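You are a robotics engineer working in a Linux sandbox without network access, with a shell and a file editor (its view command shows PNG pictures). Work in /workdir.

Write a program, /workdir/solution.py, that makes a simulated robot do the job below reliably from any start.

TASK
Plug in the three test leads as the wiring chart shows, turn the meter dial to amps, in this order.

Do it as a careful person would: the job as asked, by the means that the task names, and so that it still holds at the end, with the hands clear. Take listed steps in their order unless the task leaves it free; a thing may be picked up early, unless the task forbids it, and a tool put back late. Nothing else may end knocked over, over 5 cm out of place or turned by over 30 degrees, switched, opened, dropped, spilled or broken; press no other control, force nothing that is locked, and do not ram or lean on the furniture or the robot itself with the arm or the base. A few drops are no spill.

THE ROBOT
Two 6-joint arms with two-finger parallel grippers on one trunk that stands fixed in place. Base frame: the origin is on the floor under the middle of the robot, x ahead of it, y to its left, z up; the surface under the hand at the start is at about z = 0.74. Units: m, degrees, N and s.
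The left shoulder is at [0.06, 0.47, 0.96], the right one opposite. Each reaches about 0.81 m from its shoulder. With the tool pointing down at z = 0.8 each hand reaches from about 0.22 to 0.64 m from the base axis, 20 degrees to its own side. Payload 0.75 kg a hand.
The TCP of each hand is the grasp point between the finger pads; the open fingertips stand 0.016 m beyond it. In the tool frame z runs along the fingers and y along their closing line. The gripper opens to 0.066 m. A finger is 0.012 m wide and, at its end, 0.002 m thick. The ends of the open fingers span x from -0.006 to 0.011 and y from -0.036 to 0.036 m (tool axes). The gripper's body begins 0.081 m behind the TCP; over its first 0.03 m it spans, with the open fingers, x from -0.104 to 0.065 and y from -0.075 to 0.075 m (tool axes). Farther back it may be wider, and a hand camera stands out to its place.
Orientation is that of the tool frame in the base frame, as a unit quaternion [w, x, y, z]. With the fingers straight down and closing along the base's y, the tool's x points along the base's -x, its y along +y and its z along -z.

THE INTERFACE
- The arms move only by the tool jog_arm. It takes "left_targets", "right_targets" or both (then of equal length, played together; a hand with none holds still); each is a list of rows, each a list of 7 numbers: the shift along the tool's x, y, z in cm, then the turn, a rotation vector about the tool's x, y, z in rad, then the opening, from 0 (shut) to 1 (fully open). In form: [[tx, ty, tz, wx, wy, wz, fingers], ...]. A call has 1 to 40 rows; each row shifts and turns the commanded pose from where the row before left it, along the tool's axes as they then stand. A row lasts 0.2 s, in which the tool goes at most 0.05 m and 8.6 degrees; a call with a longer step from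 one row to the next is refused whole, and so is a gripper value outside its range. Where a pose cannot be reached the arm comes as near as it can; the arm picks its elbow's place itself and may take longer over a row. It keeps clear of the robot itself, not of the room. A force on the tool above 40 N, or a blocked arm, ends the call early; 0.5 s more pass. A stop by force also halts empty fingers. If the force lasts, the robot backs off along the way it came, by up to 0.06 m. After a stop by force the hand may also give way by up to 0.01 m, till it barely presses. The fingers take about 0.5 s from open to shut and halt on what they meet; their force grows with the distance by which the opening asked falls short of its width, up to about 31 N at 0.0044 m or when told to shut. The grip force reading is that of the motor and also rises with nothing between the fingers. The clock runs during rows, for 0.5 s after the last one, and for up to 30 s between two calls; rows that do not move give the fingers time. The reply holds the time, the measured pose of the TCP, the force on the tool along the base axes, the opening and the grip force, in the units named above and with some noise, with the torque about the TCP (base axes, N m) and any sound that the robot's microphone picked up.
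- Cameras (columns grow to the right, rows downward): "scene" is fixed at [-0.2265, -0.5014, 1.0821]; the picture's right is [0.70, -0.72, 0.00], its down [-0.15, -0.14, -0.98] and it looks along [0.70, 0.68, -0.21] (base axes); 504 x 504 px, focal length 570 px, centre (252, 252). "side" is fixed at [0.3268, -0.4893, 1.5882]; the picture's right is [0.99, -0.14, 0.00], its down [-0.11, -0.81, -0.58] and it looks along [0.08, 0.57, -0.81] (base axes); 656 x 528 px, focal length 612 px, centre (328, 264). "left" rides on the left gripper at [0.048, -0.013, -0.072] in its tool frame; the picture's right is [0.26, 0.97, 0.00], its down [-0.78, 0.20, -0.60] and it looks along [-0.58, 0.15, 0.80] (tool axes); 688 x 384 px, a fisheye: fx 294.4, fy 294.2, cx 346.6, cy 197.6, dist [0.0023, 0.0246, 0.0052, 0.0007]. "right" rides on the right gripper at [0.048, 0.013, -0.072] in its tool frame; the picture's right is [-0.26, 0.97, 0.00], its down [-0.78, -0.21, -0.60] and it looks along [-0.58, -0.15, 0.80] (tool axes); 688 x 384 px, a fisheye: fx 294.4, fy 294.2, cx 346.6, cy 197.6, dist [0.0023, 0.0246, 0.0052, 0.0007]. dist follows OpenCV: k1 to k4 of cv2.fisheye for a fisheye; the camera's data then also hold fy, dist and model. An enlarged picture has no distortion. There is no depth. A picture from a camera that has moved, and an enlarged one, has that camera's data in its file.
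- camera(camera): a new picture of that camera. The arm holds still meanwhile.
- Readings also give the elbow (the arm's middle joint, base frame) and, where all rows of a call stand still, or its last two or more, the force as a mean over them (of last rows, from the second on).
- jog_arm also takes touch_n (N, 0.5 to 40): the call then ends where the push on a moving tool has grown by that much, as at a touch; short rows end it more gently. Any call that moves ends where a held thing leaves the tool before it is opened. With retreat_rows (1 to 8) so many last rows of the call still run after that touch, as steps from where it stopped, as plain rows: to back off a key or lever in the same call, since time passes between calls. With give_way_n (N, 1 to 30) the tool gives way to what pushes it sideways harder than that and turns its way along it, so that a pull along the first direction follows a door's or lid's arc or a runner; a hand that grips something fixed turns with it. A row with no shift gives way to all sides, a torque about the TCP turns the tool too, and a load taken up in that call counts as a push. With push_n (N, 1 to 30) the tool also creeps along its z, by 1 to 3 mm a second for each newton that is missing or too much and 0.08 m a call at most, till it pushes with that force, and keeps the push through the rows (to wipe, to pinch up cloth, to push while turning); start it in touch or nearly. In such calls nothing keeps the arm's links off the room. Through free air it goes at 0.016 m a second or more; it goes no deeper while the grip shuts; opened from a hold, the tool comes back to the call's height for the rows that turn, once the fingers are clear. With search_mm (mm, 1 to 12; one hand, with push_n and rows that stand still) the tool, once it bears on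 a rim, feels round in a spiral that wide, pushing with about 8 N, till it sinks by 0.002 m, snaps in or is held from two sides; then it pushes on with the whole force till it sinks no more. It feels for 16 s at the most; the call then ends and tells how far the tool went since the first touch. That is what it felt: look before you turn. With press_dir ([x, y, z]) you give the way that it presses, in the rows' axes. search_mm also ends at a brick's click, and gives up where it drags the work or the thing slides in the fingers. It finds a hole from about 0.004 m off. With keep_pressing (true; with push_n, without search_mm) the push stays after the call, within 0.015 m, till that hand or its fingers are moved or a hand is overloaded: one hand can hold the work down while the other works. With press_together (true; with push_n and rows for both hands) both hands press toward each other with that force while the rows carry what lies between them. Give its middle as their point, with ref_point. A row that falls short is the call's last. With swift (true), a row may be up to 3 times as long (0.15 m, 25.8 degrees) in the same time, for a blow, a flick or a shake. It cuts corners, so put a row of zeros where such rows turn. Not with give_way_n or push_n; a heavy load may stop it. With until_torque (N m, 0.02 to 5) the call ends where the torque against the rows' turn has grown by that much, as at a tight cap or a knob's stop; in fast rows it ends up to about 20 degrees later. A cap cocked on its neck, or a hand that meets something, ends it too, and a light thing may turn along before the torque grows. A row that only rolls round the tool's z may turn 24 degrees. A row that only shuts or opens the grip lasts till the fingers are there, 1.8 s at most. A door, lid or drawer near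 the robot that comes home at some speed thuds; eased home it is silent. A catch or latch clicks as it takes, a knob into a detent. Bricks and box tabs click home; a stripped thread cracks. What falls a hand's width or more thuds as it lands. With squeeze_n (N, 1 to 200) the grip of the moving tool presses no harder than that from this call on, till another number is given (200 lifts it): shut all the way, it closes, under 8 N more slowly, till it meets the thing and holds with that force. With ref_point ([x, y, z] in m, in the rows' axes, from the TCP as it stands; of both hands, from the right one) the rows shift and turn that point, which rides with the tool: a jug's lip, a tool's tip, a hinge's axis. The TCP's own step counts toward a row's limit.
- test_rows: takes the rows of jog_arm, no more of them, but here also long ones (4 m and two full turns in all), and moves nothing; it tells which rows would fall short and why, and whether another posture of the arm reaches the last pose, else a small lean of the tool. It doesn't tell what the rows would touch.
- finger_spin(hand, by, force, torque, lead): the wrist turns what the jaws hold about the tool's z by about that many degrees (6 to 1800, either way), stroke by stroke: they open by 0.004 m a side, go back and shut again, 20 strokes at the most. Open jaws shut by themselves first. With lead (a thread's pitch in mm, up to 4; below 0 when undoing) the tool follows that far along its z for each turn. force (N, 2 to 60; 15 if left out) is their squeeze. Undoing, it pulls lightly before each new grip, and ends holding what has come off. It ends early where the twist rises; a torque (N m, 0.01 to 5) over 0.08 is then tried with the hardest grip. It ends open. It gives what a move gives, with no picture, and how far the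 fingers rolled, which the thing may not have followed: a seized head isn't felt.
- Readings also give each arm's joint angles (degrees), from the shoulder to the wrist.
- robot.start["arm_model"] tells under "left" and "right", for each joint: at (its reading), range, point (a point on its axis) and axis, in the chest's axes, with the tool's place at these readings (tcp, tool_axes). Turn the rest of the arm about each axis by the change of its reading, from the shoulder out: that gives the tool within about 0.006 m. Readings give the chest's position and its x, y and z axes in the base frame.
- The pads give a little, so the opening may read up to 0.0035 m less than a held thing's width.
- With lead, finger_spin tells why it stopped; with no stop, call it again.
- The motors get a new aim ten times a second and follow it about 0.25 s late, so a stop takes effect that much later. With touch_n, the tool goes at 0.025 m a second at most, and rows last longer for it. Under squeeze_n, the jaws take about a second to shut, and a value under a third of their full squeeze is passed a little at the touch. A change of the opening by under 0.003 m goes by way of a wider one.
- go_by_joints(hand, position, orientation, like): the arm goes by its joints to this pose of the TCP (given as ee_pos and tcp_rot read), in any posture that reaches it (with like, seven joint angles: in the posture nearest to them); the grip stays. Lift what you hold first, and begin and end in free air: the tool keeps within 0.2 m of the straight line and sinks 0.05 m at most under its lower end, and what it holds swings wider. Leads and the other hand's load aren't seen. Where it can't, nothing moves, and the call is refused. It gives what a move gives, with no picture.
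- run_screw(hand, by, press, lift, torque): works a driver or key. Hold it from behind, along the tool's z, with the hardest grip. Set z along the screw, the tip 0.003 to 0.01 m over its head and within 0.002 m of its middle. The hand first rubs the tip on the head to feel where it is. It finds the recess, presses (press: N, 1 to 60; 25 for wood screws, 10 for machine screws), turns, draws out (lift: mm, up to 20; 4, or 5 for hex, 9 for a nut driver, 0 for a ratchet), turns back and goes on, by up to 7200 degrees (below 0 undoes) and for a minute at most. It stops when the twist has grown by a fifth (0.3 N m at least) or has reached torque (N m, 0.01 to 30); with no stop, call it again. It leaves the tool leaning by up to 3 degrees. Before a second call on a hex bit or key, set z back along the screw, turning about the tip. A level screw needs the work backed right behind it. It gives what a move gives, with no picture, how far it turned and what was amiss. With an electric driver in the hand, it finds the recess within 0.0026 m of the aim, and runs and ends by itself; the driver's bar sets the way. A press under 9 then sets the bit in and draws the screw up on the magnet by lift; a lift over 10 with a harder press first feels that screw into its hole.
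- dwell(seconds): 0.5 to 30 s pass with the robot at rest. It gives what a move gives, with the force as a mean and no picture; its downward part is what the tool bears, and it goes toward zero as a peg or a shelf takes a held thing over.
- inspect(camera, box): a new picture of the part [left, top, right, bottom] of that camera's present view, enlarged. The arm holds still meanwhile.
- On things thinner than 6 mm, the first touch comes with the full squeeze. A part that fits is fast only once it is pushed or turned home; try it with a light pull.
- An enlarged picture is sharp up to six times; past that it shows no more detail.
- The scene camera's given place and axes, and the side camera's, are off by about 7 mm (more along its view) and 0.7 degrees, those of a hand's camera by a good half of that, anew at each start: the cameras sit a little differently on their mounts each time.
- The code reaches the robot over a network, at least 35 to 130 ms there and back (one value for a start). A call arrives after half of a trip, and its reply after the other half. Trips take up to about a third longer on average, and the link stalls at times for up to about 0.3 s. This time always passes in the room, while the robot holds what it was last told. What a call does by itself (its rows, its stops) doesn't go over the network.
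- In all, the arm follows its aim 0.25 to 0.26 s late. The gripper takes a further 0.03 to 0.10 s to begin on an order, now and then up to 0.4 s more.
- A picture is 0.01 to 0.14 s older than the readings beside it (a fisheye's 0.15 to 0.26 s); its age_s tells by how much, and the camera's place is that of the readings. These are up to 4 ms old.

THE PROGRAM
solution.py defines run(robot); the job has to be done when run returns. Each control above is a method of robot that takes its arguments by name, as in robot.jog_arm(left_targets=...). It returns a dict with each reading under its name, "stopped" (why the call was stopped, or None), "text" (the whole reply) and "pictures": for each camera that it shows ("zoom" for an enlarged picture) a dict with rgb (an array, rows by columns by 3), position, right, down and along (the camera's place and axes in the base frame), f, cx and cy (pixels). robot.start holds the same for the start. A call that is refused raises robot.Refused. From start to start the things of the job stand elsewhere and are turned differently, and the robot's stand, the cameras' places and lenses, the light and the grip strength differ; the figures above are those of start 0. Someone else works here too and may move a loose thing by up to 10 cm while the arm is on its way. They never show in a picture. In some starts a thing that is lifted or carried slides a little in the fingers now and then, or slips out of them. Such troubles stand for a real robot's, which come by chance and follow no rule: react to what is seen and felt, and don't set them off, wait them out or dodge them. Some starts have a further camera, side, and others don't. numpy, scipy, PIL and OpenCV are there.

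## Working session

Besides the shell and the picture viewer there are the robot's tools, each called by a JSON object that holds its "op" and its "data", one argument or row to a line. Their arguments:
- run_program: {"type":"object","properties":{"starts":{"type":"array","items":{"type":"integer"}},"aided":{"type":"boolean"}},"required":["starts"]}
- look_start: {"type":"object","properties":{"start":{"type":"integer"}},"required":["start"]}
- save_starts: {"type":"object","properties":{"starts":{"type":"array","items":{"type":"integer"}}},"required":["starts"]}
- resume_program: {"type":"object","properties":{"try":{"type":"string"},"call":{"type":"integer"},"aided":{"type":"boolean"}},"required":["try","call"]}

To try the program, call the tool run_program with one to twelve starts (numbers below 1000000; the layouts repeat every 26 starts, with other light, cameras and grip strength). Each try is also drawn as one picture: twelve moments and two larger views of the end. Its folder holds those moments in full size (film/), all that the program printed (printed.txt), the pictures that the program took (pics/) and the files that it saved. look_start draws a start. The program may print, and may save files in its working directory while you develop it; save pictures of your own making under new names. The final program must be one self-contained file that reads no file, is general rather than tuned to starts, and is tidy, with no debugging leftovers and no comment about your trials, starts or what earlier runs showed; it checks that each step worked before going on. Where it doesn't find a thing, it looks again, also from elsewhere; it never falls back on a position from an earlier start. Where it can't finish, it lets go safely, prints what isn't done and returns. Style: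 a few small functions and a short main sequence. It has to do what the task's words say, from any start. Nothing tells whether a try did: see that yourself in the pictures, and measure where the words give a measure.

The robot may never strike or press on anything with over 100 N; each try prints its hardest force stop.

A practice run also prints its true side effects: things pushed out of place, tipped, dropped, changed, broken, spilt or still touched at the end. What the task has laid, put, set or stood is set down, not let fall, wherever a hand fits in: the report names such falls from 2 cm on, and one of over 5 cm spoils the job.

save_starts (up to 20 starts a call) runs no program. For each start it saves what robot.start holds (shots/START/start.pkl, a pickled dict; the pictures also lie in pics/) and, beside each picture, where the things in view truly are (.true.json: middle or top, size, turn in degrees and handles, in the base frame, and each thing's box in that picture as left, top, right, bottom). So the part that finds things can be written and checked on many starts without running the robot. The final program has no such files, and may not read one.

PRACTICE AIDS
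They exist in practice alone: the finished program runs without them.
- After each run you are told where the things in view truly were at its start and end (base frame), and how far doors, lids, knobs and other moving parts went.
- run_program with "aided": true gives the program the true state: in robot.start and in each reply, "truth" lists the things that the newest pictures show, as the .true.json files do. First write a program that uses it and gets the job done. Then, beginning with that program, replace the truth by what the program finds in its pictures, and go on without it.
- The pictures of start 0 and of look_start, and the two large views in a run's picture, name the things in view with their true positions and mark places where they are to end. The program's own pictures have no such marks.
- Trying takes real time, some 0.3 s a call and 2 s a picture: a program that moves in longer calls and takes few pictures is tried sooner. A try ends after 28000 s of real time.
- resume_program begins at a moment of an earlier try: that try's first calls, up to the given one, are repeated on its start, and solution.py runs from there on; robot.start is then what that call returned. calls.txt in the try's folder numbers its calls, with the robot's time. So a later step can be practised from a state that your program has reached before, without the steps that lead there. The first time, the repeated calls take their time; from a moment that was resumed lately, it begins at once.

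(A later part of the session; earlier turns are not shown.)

{"op": "run_program", "data": {
  "starts": [312,313,314,315,316,317,318,319,320,321,322,323],
  "aided": false
}}

```text
start 312: the program ran to its end; ended at 688 s after 412 calls; force stops 0; side effects: none; picture: runs/056_start312/film.png
truly, at the start (base frame, m): red test lead middle [0.312, 0.105, 0.743]; red banana plug middle [0.324, 0.367, 0.746], turned -87.0 degrees; red banana plug middle [0.301, -0.157, 0.746], turned -109.0 degrees; yellow test lead middle [0.389, 0.172, 0.743]; yellow banana plug middle [0.388, 0.369, 0.746], turned -72.0 degrees; yellow banana plug middle [0.391, -0.025, 0.746], turned -103.0 degrees; black test lead middle [0.432, 0.073, 0.743]; black banana plug middle [0.468, 0.288, 0.746], turned 102.0 degrees; black banana plug middle [0.367, -0.134, 0.746], turned 59.0 degrees; meter dial middle [0.58, -0.086, 0.782], turned to 0.0 degrees (shut 0.0, open 135.0); bench supply middle [0.59, 0.278, 0.81], turned -96.0 degrees; teal microscope camera middle [0.353, 0.448, 0.759], turned -84.0 degrees; test jig middle [0.567, 0.085, 0.759], turned -103.0 degrees; orange multimeter middle [0.591, -0.089, 0.758], turned -102.0 degrees; rubber eye cup middle [0.422, 0.472, 0.747], turned -90.0 degrees; eyepiece middle [0.488, 0.472, 0.764], turned -90.0 degrees
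truly, at the end (base frame, m): red test lead middle [0.471, 0.106, 0.784]; red banana plug middle [0.487, 0.254, 0.782], turned 86.0 degrees; red banana plug middle [0.533, -0.046, 0.789], turned 169.0 degrees; yellow test lead middle [0.544, -0.001, 0.889]; yellow banana plug middle [0.522, 0.075, 0.781], turned 6.0 degrees; yellow banana plug middle [0.527, -0.072, 0.789], turned 168.0 degrees; black test lead middle [0.492, 0.216, 0.78]; black banana plug middle [0.492, 0.314, 0.782], turned 86.0 degrees; black banana plug middle [0.531, 0.114, 0.781], turned -174.0 degrees; meter dial middle [0.582, -0.084, 0.782], turned to 133.7 degrees (shut 0.0, open 135.0); teal microscope camera middle [0.353, 0.448, 0.759], turned -84.0 degrees; red column knob middle [0.353, 0.517, 0.748], turned -90.0 degrees; rubber eye cup middle [0.422, 0.472, 0.747], turned -90.0 degrees; short spacer middle [0.353, 0.585, 0.751], turned -97.0 degrees; eyepiece middle [0.488, 0.472, 0.764], turned -90.0 degrees; rubber eye cup middle [0.422, 0.542, 0.747], turned -90.0 degrees
truly, parts that move: meter dial turns from 0 (shut) to 135 (open) degrees: 0 at the start, 0 to 135 on the way, 133.7 at the end
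Trying again: the plug didn't go into supply +
All three leads are plugged in and the dial is at amps.

start 313: the program ran to its end; ended at 547 s after 317 calls; force stops 0; side effects: none; picture: runs/056_start313/film.png
truly, at the start (base frame, m): red test lead middle [0.248, 0.059, 0.743]; red banana plug middle [0.25, 0.321, 0.746], turned -85.0 degrees; red banana plug middle [0.246, -0.203, 0.746], turned -107.0 degrees; yellow test lead middle [0.341, -0.027, 0.743]; yellow banana plug middle [0.333, 0.169, 0.746], turned -70.0 degrees; yellow banana plug middle [0.35, -0.224, 0.746], turned -101.0 degrees; black test lead middle [0.396, 0.108, 0.743]; black banana plug middle [0.365, 0.323, 0.746], turned -68.0 degrees; black banana plug middle [0.429, -0.106, 0.746], turned -104.0 degrees; meter dial middle [0.556, -0.094, 0.782], turned to 0.0 degrees (shut 0.0, open 135.0); orange multimeter middle [0.568, -0.092, 0.758], turned -80.0 degrees; test jig middle [0.551, 0.047, 0.759], turned -96.0 degrees; bench supply middle [0.543, 0.259, 0.81], turned -76.0 degrees; teal microscope camera middle [0.303, 0.398, 0.759], turned -84.0 degrees
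truly, at the end (base frame, m): red test lead middle [0.427, 0.058, 0.783]; red banana plug middle [0.45, 0.205, 0.782], turned 100.0 degrees; red banana plug middle [0.498, -0.076, 0.789], turned 161.0 degrees; yellow test lead middle [0.522, -0.043, 0.891]; yellow banana plug middle [0.507, 0.032, 0.781], turned -7.0 degrees; yellow banana plug middle [0.503, -0.102, 0.789], turned -168.0 degrees; black test lead middle [0.433, 0.161, 0.779]; black banana plug middle [0.435, 0.263, 0.782], turned 102.0 degrees; black banana plug middle [0.511, 0.071, 0.781], turned -175.0 degrees; meter dial middle [0.558, -0.092, 0.782], turned to 135.0 degrees (shut 0.0, open 135.0); teal microscope camera middle [0.303, 0.398, 0.759], turned -84.0 degrees; red column knob middle [0.303, 0.467, 0.748], turned -90.0 degrees; rubber eye cup middle [0.372, 0.422, 0.747], turned -90.0 degrees; short spacer middle [0.303, 0.536, 0.751], turned -97.0 degrees; rubber eye cup middle [0.372, 0.492, 0.747], turned -90.0 degrees; eyepiece middle [0.438, 0.422, 0.764], turned -90.0 degrees
truly, parts that move: meter dial turns from 0 (shut) to 135 (open) degrees: 0 at the start, 0 to 135 on the way, 135 at the end
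All three leads are plugged in and the dial is at amps.

start 314: the program ran to its end; ended at 766 s after 415 calls; force stops 0; side effects: none; picture: runs/056_start314/film.png
truly, at the start (base frame, m): red test lead middle [0.229, 0.015, 0.743]; red banana plug middle [0.223, 0.277, 0.746], turned -83.0 degrees; red banana plug middle [0.234, -0.247, 0.746], turned -105.0 degrees; yellow test lead middle [0.37, 0.143, 0.743]; yellow banana plug middle [0.383, 0.34, 0.746], turned -75.0 degrees; yellow banana plug middle [0.359, -0.053, 0.746], turned -155.0 degrees; black test lead middle [0.368, -0.02, 0.743]; black banana plug middle [0.294, 0.185, 0.746], turned -153.0 degrees; black banana plug middle [0.423, -0.23, 0.746], turned 24.0 degrees; meter dial middle [0.521, -0.107, 0.782], turned to 0.0 degrees (shut 0.0, open 135.0); teal microscope camera middle [0.303, 0.398, 0.759], turned -84.0 degrees; test jig middle [0.597, 0.026, 0.759], turned -77.0 degrees; orange multimeter middle [0.533, -0.107, 0.758], turned -91.0 degrees; rubber eye cup middle [0.372, 0.422, 0.747], turned -90.0 degrees; eyepiece middle [0.438, 0.422, 0.764], turned -90.0 degrees; bench supply middle [0.656, 0.251, 0.81], turned -63.0 degrees
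truly, at the end (base frame, m): red test lead middle [0.491, 0.027, 0.779]; red banana plug middle [0.577, 0.178, 0.782], turned 97.0 degrees; red banana plug middle [0.465, -0.08, 0.789], turned 157.0 degrees; yellow test lead middle [0.558, -0.075, 0.82]; yellow banana plug middle [0.465, -0.106, 0.789], turned 87.0 degrees; yellow banana plug middle [0.56, -0.002, 0.781], turned 67.0 degrees; black test lead middle [0.567, 0.108, 0.786]; black banana plug middle [0.55, 0.232, 0.782], turned -39.0 degrees; black banana plug middle [0.552, 0.037, 0.781], turned 172.0 degrees; meter dial middle [0.521, -0.107, 0.782], turned to 135.0 degrees (shut 0.0, open 135.0); teal microscope camera middle [0.303, 0.398, 0.759], turned -84.0 degrees; red column knob middle [0.303, 0.467, 0.748], turned -90.0 degrees; rubber eye cup middle [0.372, 0.422, 0.747], turned -90.0 degrees; short spacer middle [0.303, 0.535, 0.751], turned -97.0 degrees; eyepiece middle [0.438, 0.422, 0.764], turned -90.0 degrees; rubber eye cup middle [0.372, 0.492, 0.747], turned -90.0 degrees
truly, parts that move: meter dial turns from 0 (shut) to 135 (open) degrees: 0 at the start, 0 to 135 on the way, 135 at the end
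Trying again: the black plug isn't where it was seen
All three leads are plugged in and the dial is at amps.

start 315: the program ran to its end; ended at 565 s after 329 calls; force stops 0; side effects: none; picture: runs/056_start315/film.png
truly, at the start (base frame, m): red test lead middle [0.244, -0.041, 0.743]; red banana plug middle [0.256, 0.22, 0.746], turned -87.0 degrees; red banana plug middle [0.231, -0.303, 0.746], turned -109.0 degrees; yellow test lead middle [0.382, -0.087, 0.743]; yellow banana plug middle [0.421, 0.106, 0.746], turned -84.0 degrees; yellow banana plug middle [0.344, -0.28, 0.746], turned -114.0 degrees; black test lead middle [0.48, -0.059, 0.756]; black banana plug middle [0.494, 0.155, 0.746], turned -30.0 degrees; black banana plug middle [0.438, -0.275, 0.746], turned 136.0 degrees; meter dial middle [0.56, -0.136, 0.782], turned to 0.0 degrees (shut 0.0, open 135.0); orange multimeter middle [0.572, -0.134, 0.758], turned -82.0 degrees; test jig middle [0.529, 0.021, 0.759], turned -68.0 degrees; teal microscope camera middle [0.303, 0.348, 0.759], turned -84.0 degrees
truly, at the end (base frame, m): red test lead middle [0.464, 0.019, 0.792]; red banana plug middle [0.512, 0.163, 0.782], turned 89.0 degrees; red banana plug middle [0.502, -0.115, 0.789], turned 158.0 degrees; yellow test lead middle [0.487, -0.038, 0.802]; yellow banana plug middle [0.498, -0.013, 0.781], turned 13.0 degrees; yellow banana plug middle [0.505, -0.141, 0.789], turned 179.0 degrees; black test lead middle [0.437, 0.13, 0.78]; black banana plug middle [0.512, 0.223, 0.782], turned 89.0 degrees; black banana plug middle [0.483, 0.024, 0.781], turned -168.0 degrees; meter dial middle [0.561, -0.133, 0.782], turned to 134.6 degrees (shut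 0.0, open 135.0); teal microscope camera middle [0.303, 0.348, 0.759], turned -84.0 degrees; red column knob middle [0.303, 0.417, 0.748], turned -90.0 degrees; short spacer middle [0.303, 0.485, 0.751], turned -97.0 degrees; rubber eye cup middle [0.372, 0.372, 0.747], turned -90.0 degrees; rubber eye cup middle [0.372, 0.442, 0.747], turned -90.0 degrees; long spacer middle [0.303, 0.555, 0.76], turned -85.0 degrees
truly, parts that move: meter dial turns from 0 (shut) to 135 (open) degrees: 0 at the start, 0 to 135 on the way, 134.6 at the end
All three leads are plugged in and the dial is at amps.

start 316: the program ran to its end; ended at 546 s after 348 calls; force stops 0; side effects: none; picture: runs/056_start316/film.png
truly, at the start (base frame, m): red test lead middle [0.227, 0.076, 0.743]; red banana plug middle [0.222, 0.337, 0.746], turned -84.0 degrees; red banana plug middle [0.231, -0.187, 0.746], turned -105.0 degrees; yellow test lead middle [0.279, -0.031, 0.743]; yellow banana plug middle [0.289, 0.166, 0.746], turned -75.0 degrees; yellow banana plug middle [0.27, -0.228, 0.746], turned -106.0 degrees; black test lead middle [0.417, 0.02, 0.743]; black banana plug middle [0.423, 0.237, 0.746], turned -78.0 degrees; black banana plug middle [0.412, -0.197, 0.746], turned -114.0 degrees; meter dial middle [0.535, -0.154, 0.782], turned to 0.0 degrees (shut 0.0, open 135.0); test jig middle [0.54, 0.066, 0.759], turned -75.0 degrees; teal microscope camera middle [0.303, 0.398, 0.759], turned -84.0 degrees; eyepiece middle [0.438, 0.422, 0.764], turned -90.0 degrees; rubber eye cup middle [0.372, 0.422, 0.747], turned -90.0 degrees; bench supply middle [0.681, 0.248, 0.81], turned -75.0 degrees; orange multimeter middle [0.547, -0.158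, 0.758], turned -112.0 degrees
truly, at the end (base frame, m): red test lead middle [0.486, 0.048, 0.784]; red banana plug middle [0.589, 0.192, 0.782], turned -72.0 degrees; red banana plug middle [0.496, -0.107, 0.789], turned 148.0 degrees; yellow test lead middle [0.518, -0.064, 0.879]; yellow banana plug middle [0.504, 0.036, 0.781], turned 15.0 degrees; yellow banana plug middle [0.485, -0.131, 0.789], turned 69.0 degrees; black test lead middle [0.471, 0.17, 0.778]; black banana plug middle [0.574, 0.25, 0.782], turned 105.0 degrees; black banana plug middle [0.494, 0.075, 0.781], turned -152.0 degrees; meter dial middle [0.537, -0.152, 0.782], turned to 133.7 degrees (shut 0.0, open 135.0); teal microscope camera middle [0.303, 0.398, 0.759], turned -84.0 degrees; red column knob middle [0.303, 0.467, 0.748], turned -90.0 degrees; rubber eye cup middle [0.372, 0.422, 0.747], turned -90.0 degrees; short spacer middle [0.303, 0.535, 0.751], turned -97.0 degrees; eyepiece middle [0.438, 0.422, 0.764], turned -90.0 degrees; rubber eye cup middle [0.372, 0.492, 0.747], turned -90.0 degrees
truly, parts that move: meter dial turns from 0 (shut) to 135 (open) degrees: 0 at the start, 0 to 135 on the way, 133.7 at the end
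All three leads are plugged in and the dial is at amps.

start 317: the program ran to its end; ended at 584 s after 339 calls; force stops 0; side effects: none; picture: runs/056_start317/film.png
truly, at the start (base frame, m): red test lead middle [0.305, 0.002, 0.743]; red banana plug middle [0.305, 0.264, 0.746], turned -85.0 degrees; red banana plug middle [0.304, -0.26, 0.746], turned -106.0 degrees; yellow test lead middle [0.475, -0.122, 0.743]; yellow banana plug middle [0.474, 0.075, 0.746], turned 19.0 degrees; yellow banana plug middle [0.493, -0.318, 0.746], turned 150.0 degrees; black test lead middle [0.439, -0.135, 0.743]; black banana plug middle [0.425, 0.082, 0.746], turned -73.0 degrees; black banana plug middle [0.454, -0.351, 0.746], turned -108.0 degrees; meter dial middle [0.557, -0.192, 0.782], turned to 0.0 degrees (shut 0.0, open 135.0); orange multimeter middle [0.569, -0.192, 0.758], turned -90.0 degrees; teal microscope camera middle [0.353, 0.298, 0.759], turned -84.0 degrees; bench supply middle [0.619, 0.101, 0.81], turned -116.0 degrees; rubber eye cup middle [0.422, 0.322, 0.747], turned -90.0 degrees; eyepiece middle [0.488, 0.322, 0.764], turned -90.0 degrees; red column knob middle [0.353, 0.367, 0.748], turned -90.0 degrees
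truly, at the end (base frame, m): red test lead middle [0.468, -0.005, 0.78]; red banana plug middle [0.513, 0.119, 0.782], turned 64.0 degrees; red banana plug middle [0.502, -0.165, 0.789], turned 151.0 degrees; yellow test lead middle [0.568, -0.151, 0.885]; yellow banana plug middle [0.589, -0.073, 0.781], turned 2.0 degrees; yellow banana plug middle [0.502, -0.191, 0.789], turned 71.0 degrees; black test lead middle [0.523, 0.083, 0.781]; black banana plug middle [0.539, 0.174, 0.782], turned 63.0 degrees; black banana plug middle [0.587, -0.033, 0.781], turned -177.0 degrees; meter dial middle [0.557, -0.191, 0.782], turned to 134.6 degrees (shut 0.0, open 135.0); short spacer middle [0.353, 0.436, 0.751], turned -97.0 degrees; red column knob middle [0.353, 0.367, 0.748], turned -90.0 degrees; teal microscope camera middle [0.353, 0.298, 0.759], turned -84.0 degrees; long spacer middle [0.353, 0.506, 0.76], turned -85.0 degrees; camera adapter middle [0.422, 0.472, 0.761], turned -90.0 degrees; rubber eye cup middle [0.422, 0.392, 0.747], turned -90.0 degrees
truly, parts that move: meter dial turns from 0 (shut) to 135 (open) degrees: 0 at the start, 0 to 135 on the way, 134.6 at the end
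All three leads are plugged in and the dial is at amps.

start 318: the program ran to its end; ended at 562 s after 347 calls; force stops 0; side effects: none; picture: runs/056_start318/film.png
truly, at the start (base frame, m): red test lead middle [0.261, -0.015, 0.743]; red banana plug middle [0.24, 0.246, 0.746], turned -80.0 degrees; red banana plug middle [0.282, -0.276, 0.746], turned -102.0 degrees; yellow test lead middle [0.315, -0.145, 0.743]; yellow banana plug middle [0.318, 0.052, 0.746], turned -73.0 degrees; yellow banana plug middle [0.312, -0.342, 0.746], turned -104.0 degrees; black test lead middle [0.412, 0.006, 0.743]; black banana plug middle [0.464, 0.217, 0.746], turned -90.0 degrees; black banana plug middle [0.362, -0.205, 0.746], turned -126.0 degrees; meter dial middle [0.525, -0.218, 0.782], turned to 0.0 degrees (shut 0.0, open 135.0); test jig middle [0.498, -0.071, 0.759], turned -91.0 degrees; teal microscope camera middle [0.303, 0.298, 0.759], turned -84.0 degrees; orange multimeter middle [0.537, -0.219, 0.758], turned -96.0 degrees; bench supply middle [0.642, 0.134, 0.81], turned -74.0 degrees; rubber eye cup middle [0.372, 0.322, 0.747], turned -90.0 degrees
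truly, at the end (base frame, m): red test lead middle [0.46, -0.075, 0.802]; red banana plug middle [0.551, 0.077, 0.782], turned 106.0 degrees; red banana plug middle [0.473, -0.185, 0.789], turned -25.0 degrees; yellow test lead middle [0.491, -0.157, 0.888]; yellow banana plug middle [0.456, -0.09, 0.781], turned 0.0 degrees; yellow banana plug middle [0.47, -0.211, 0.789], turned 174.0 degrees; black test lead middle [0.455, 0.042, 0.789]; black banana plug middle [0.535, 0.134, 0.782], turned -54.0 degrees; black banana plug middle [0.457, -0.05, 0.782], turned 178.0 degrees; meter dial middle [0.526, -0.217, 0.782], turned to 135.0 degrees (shut 0.0, open 135.0); short spacer middle [0.303, 0.435, 0.751], turned -97.0 degrees; red column knob middle [0.303, 0.367, 0.748], turned -90.0 degrees; teal microscope camera middle [0.303, 0.298, 0.759], turned -84.0 degrees; long spacer middle [0.303, 0.505, 0.76], turned -85.0 degrees; camera adapter middle [0.372, 0.472, 0.761], turned -90.0 degrees; rubber eye cup middle [0.372, 0.392, 0.747], turned -90.0 degrees
truly, parts that move: meter dial turns from 0 (shut) to 135 (open) degrees: 0 at the start, 0 to 135 on the way, 135 at the end
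All three leads are plugged in and the dial is at amps.

start 319: the program ran to its end; ended at 560 s after 334 calls; force stops 0; side effects: none; picture: runs/056_start319/film.png
truly, at the start (base frame, m): red test lead middle [0.316, 0.098, 0.743]; red banana plug middle [0.303, 0.359, 0.746], turned -82.0 degrees; red banana plug middle [0.329, -0.164, 0.746], turned -103.0 degrees; yellow test lead middle [0.449, 0.2, 0.743]; yellow banana plug middle [0.418, 0.394, 0.746], turned -61.0 degrees; yellow banana plug middle [0.468, 0.005, 0.746], turned -85.0 degrees; black test lead middle [0.443, 0.09, 0.744]; black banana plug middle [0.464, 0.306, 0.746], turned -63.0 degrees; black banana plug middle [0.406, -0.123, 0.746], turned 178.0 degrees; meter dial middle [0.567, -0.128, 0.782], turned to 0.0 degrees (shut 0.0, open 135.0); bench supply middle [0.597, 0.271, 0.81], turned -72.0 degrees; test jig middle [0.578, 0.089, 0.759], turned -55.0 degrees; teal microscope camera middle [0.353, 0.448, 0.759], turned -84.0 degrees; rubber eye cup middle [0.422, 0.472, 0.747], turned -90.0 degrees; eyepiece middle [0.488, 0.472, 0.764], turned -90.0 degrees
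truly, at the end (base frame, m): red test lead middle [0.462, 0.056, 0.777]; red banana plug middle [0.509, 0.211, 0.782], turned 86.0 degrees; red banana plug middle [0.519, -0.089, 0.789], turned 156.0 degrees; yellow test lead middle [0.526, 0.007, 0.8]; yellow banana plug middle [0.555, 0.049, 0.781], turned 5.0 degrees; yellow banana plug middle [0.513, -0.114, 0.789], turned -103.0 degrees; black test lead middle [0.473, 0.136, 0.78]; black banana plug middle [0.49, 0.267, 0.782], turned 107.0 degrees; black banana plug middle [0.532, 0.081, 0.781], turned -164.0 degrees; meter dial middle [0.567, -0.127, 0.782], turned to 134.9 degrees (shut 0.0, open 135.0); teal microscope camera middle [0.353, 0.448, 0.759], turned -84.0 degrees; red column knob middle [0.353, 0.517, 0.748], turned -90.0 degrees; rubber eye cup middle [0.422, 0.472, 0.747], turned -90.0 degrees; short spacer middle [0.353, 0.586, 0.751], turned -97.0 degrees; eyepiece middle [0.488, 0.472, 0.764], turned -90.0 degrees; rubber eye cup middle [0.422, 0.542, 0.747], turned -90.0 degrees
truly, parts that move: meter dial turns from 0 (shut) to 135 (open) degrees: 0 at the start, 0 to 135 on the way, 134.9 at the end
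All three leads are plugged in and the dial is at amps.

start 320: the program ran to its end; ended at 509 s after 320 calls; force stops 0; side effects: none; picture: runs/056_start320/film.png
truly, at the start (base frame, m): red test lead middle [0.255, 0.091, 0.743]; red banana plug middle [0.246, 0.353, 0.746], turned -83.0 degrees; red banana plug middle [0.263, -0.171, 0.746], turned -104.0 degrees; yellow test lead middle [0.388, 0.149, 0.743]; yellow banana plug middle [0.441, 0.338, 0.746], turned -88.0 degrees; yellow banana plug middle [0.334, -0.041, 0.746], turned -119.0 degrees; black test lead middle [0.448, 0.139, 0.743]; black banana plug middle [0.486, 0.353, 0.746], turned -87.0 degrees; black banana plug middle [0.41, -0.074, 0.746], turned -122.0 degrees; meter dial middle [0.532, -0.068, 0.782], turned to 0.0 degrees (shut 0.0, open 135.0); test jig middle [0.565, 0.079, 0.759], turned -106.0 degrees; teal microscope camera middle [0.303, 0.448, 0.759], turned -84.0 degrees; orange multimeter middle [0.544, -0.07, 0.758], turned -101.0 degrees; rubber eye cup middle [0.372, 0.472, 0.747], turned -90.0 degrees; eyepiece middle [0.438, 0.472, 0.764], turned -90.0 degrees; bench supply middle [0.656, 0.289, 0.81], turned -83.0 degrees
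truly, at the end (base frame, m): red test lead middle [0.478, 0.105, 0.783]; red banana plug middle [0.557, 0.246, 0.782], turned 96.0 degrees; red banana plug middle [0.483, -0.03, 0.789], turned 169.0 degrees; yellow test lead middle [0.516, -0.002, 0.89]; yellow banana plug middle [0.519, 0.071, 0.781], turned -7.0 degrees; yellow banana plug middle [0.478, -0.055, 0.789], turned 169.0 degrees; black test lead middle [0.51, 0.205, 0.782]; black banana plug middle [0.55, 0.305, 0.782], turned 96.0 degrees; black banana plug middle [0.53, 0.11, 0.782], turned 173.0 degrees; meter dial middle [0.533, -0.067, 0.782], turned to 133.7 degrees (shut 0.0, open 135.0); teal microscope camera middle [0.303, 0.448, 0.759], turned -84.0 degrees; red column knob middle [0.303, 0.517, 0.748], turned -90.0 degrees; rubber eye cup middle [0.372, 0.472, 0.747], turned -90.0 degrees; eyepiece middle [0.438, 0.472, 0.764], turned -90.0 degrees; rubber eye cup middle [0.372, 0.542, 0.747], turned -90.0 degrees; short spacer middle [0.303, 0.586, 0.751], turned -97.0 degrees
truly, parts that move: meter dial turns from 0 (shut) to 135 (open) degrees: 0 at the start, 0 to 135 on the way, 133.7 at the end
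All three leads are plugged in and the dial is at amps.

start 321: the program ran to its end; ended at 530 s after 333 calls; force stops 0; side effects: none; picture: runs/056_start321/film.png
truly, at the start (base frame, m): red test lead middle [0.329, 0.057, 0.743]; red banana plug middle [0.298, 0.317, 0.746], turned -140.0 degrees; red banana plug middle [0.368, -0.203, 0.746], turned -35.0 degrees; yellow test lead middle [0.353, 0.043, 0.744]; yellow banana plug middle [0.369, 0.239, 0.746], turned -43.0 degrees; yellow banana plug middle [0.324, -0.152, 0.746], turned -136.0 degrees; black test lead middle [0.389, 0.094, 0.743]; black banana plug middle [0.406, 0.31, 0.746], turned -83.0 degrees; black banana plug middle [0.373, -0.122, 0.746], turned -116.0 degrees; meter dial middle [0.536, -0.131, 0.782], turned to 0.0 degrees (shut 0.0, open 135.0); orange multimeter middle [0.547, -0.134, 0.758], turned -103.0 degrees; bench supply middle [0.56, 0.243, 0.81], turned -59.0 degrees; test jig middle [0.573, 0.038, 0.759], turned -63.0 degrees; teal microscope camera middle [0.303, 0.398, 0.759], turned -84.0 degrees; eyepiece middle [0.438, 0.422, 0.764], turned -90.0 degrees; rubber eye cup middle [0.372, 0.422, 0.747], turned -90.0 degrees
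truly, at the end (base frame, m): red test lead middle [0.429, 0.03, 0.773]; red banana plug middle [0.487, 0.164, 0.782], turned 43.0 degrees; red banana plug middle [0.488, -0.092, 0.789], turned 147.0 degrees; yellow test lead middle [0.529, -0.071, 0.89]; yellow banana plug middle [0.544, 0.001, 0.781], turned -15.0 degrees; yellow banana plug middle [0.482, -0.117, 0.789], turned 166.0 degrees; black test lead middle [0.456, 0.112, 0.781]; black banana plug middle [0.456, 0.215, 0.782], turned 103.0 degrees; black banana plug middle [0.527, 0.037, 0.781], turned -174.0 degrees; meter dial middle [0.536, -0.13, 0.782], turned to 133.7 degrees (shut 0.0, open 135.0); teal microscope camera middle [0.303, 0.398, 0.759], turned -84.0 degrees; red column knob middle [0.303, 0.467, 0.748], turned -90.0 degrees; rubber eye cup middle [0.372, 0.422, 0.747], turned -90.0 degrees; short spacer middle [0.303, 0.536, 0.751], turned -97.0 degrees; rubber eye cup middle [0.372, 0.492, 0.747], turned -90.0 degrees; eyepiece middle [0.438, 0.422, 0.764], turned -90.0 degrees
truly, parts that move: meter dial turns from 0 (shut) to 135 (open) degrees: 0 at the start, 0 to 135 on the way, 133.7 at the end
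All three leads are plugged in and the dial is at amps.

start 322: the program ran to its end; ended at 584 s after 336 calls; force stops 0; side effects: none; picture: runs/056_start322/film.png
truly, at the start (base frame, m): red test lead middle [0.279, -0.031, 0.743]; red banana plug middle [0.273, 0.231, 0.746], turned -83.0 degrees; red banana plug middle [0.285, -0.293, 0.746], turned -105.0 degrees; yellow test lead middle [0.321, 0.045, 0.743]; yellow banana plug middle [0.308, 0.241, 0.746], turned -69.0 degrees; yellow banana plug middle [0.335, -0.152, 0.746], turned -99.0 degrees; black test lead middle [0.409, 0.051, 0.743]; black banana plug middle [0.397, 0.268, 0.746], turned -74.0 degrees; black banana plug middle [0.421, -0.166, 0.746], turned -109.0 degrees; meter dial middle [0.552, -0.19, 0.782], turned to 0.0 degrees (shut 0.0, open 135.0); orange multimeter middle [0.564, -0.192, 0.758], turned -98.0 degrees; bench supply middle [0.576, 0.162, 0.81], turned -83.0 degrees; teal microscope camera middle [0.303, 0.348, 0.759], turned -84.0 degrees; rubber eye cup middle [0.372, 0.372, 0.747], turned -90.0 degrees; eyepiece middle [0.438, 0.372, 0.764], turned -90.0 degrees; test jig middle [0.603, -0.013, 0.759], turned -74.0 degrees
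truly, at the end (base frame, m): red test lead middle [0.449, -0.022, 0.781]; red banana plug middle [0.477, 0.121, 0.782], turned 17.0 degrees; red banana plug middle [0.501, -0.156, 0.79], turned 142.0 degrees; yellow test lead middle [0.524, -0.069, 0.81]; yellow banana plug middle [0.568, -0.043, 0.781], turned 5.0 degrees; yellow banana plug middle [0.497, -0.182, 0.789], turned 172.0 degrees; black test lead middle [0.469, 0.085, 0.782]; black banana plug middle [0.47, 0.181, 0.782], turned 96.0 degrees; black banana plug middle [0.557, -0.005, 0.781], turned -175.0 degrees; meter dial middle [0.553, -0.19, 0.782], turned to 133.6 degrees (shut 0.0, open 135.0); teal microscope camera middle [0.303, 0.348, 0.759], turned -84.0 degrees; red column knob middle [0.303, 0.417, 0.748], turned -90.0 degrees; short spacer middle [0.303, 0.486, 0.751], turned -97.0 degrees; rubber eye cup middle [0.372, 0.372, 0.747], turned -90.0 degrees; rubber eye cup middle [0.372, 0.442, 0.747], turned -90.0 degrees; long spacer middle [0.303, 0.556, 0.76], turned -85.0 degrees
truly, parts that move: meter dial turns from 0 (shut) to 135 (open) degrees: 0 at the start, 0 to 133.6 on the way, 133.6 at the end
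All three leads are plugged in and the dial is at amps.

start 323: the program ran to its end; ended at 709 s after 384 calls; force stops 0; side effects: none; picture: runs/056_start323/film.png
truly, at the start (base frame, m): red test lead middle [0.268, -0.013, 0.743]; red banana plug middle [0.244, 0.248, 0.746], turned -79.0 degrees; red banana plug middle [0.292, -0.274, 0.746], turned -101.0 degrees; yellow test lead middle [0.316, -0.007, 0.743]; yellow banana plug middle [0.308, 0.189, 0.746], turned -70.0 degrees; yellow banana plug middle [0.325, -0.204, 0.746], turned -101.0 degrees; black test lead middle [0.419, -0.023, 0.743]; black banana plug middle [0.435, 0.194, 0.746], turned -81.0 degrees; black banana plug middle [0.403, -0.239, 0.746], turned -116.0 degrees; meter dial middle [0.531, -0.226, 0.782], turned to 0.0 degrees (shut 0.0, open 135.0); bench supply middle [0.56, 0.142, 0.81], turned -84.0 degrees; teal microscope camera middle [0.303, 0.298, 0.759], turned -84.0 degrees; test jig middle [0.576, -0.06, 0.759], turned -106.0 degrees; orange multimeter middle [0.543, -0.228, 0.758], turned -98.0 degrees; rubber eye cup middle [0.372, 0.322, 0.747], turned -90.0 degrees; eyepiece middle [0.438, 0.322, 0.764], turned -90.0 degrees
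truly, at the end (base frame, m): red test lead middle [0.45, -0.051, 0.786]; red banana plug middle [0.46, 0.102, 0.782], turned 111.0 degrees; red banana plug middle [0.484, -0.189, 0.789], turned 63.0 degrees; yellow test lead middle [0.512, -0.108, 0.804]; yellow banana plug middle [0.53, -0.068, 0.781], turned -13.0 degrees; yellow banana plug middle [0.481, -0.215, 0.789], turned 83.0 degrees; black test lead middle [0.455, 0.062, 0.783]; black banana plug middle [0.454, 0.161, 0.782], turned -67.0 degrees; black banana plug middle [0.541, -0.029, 0.781], turned -175.0 degrees; meter dial middle [0.536, -0.223, 0.782], turned to 135.0 degrees (shut 0.0, open 135.0); short spacer middle [0.303, 0.435, 0.751], turned -97.0 degrees; red column knob middle [0.303, 0.367, 0.748], turned -90.0 degrees; long spacer middle [0.303, 0.505, 0.76], turned -85.0 degrees; teal microscope camera middle [0.303, 0.298, 0.759], turned -84.0 degrees; camera adapter middle [0.372, 0.472, 0.761], turned -90.0 degrees; rubber eye cup middle [0.372, 0.392, 0.747], turned -90.0 degrees
truly, parts that move: meter dial turns from 0 (shut) to 135 (open) degrees: 0 at the start, 0 to 135 on the way, 135 at the end
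Trying again: the yellow plug can't be reached as it lies
All three leads are plugged in and the dial is at amps.
```

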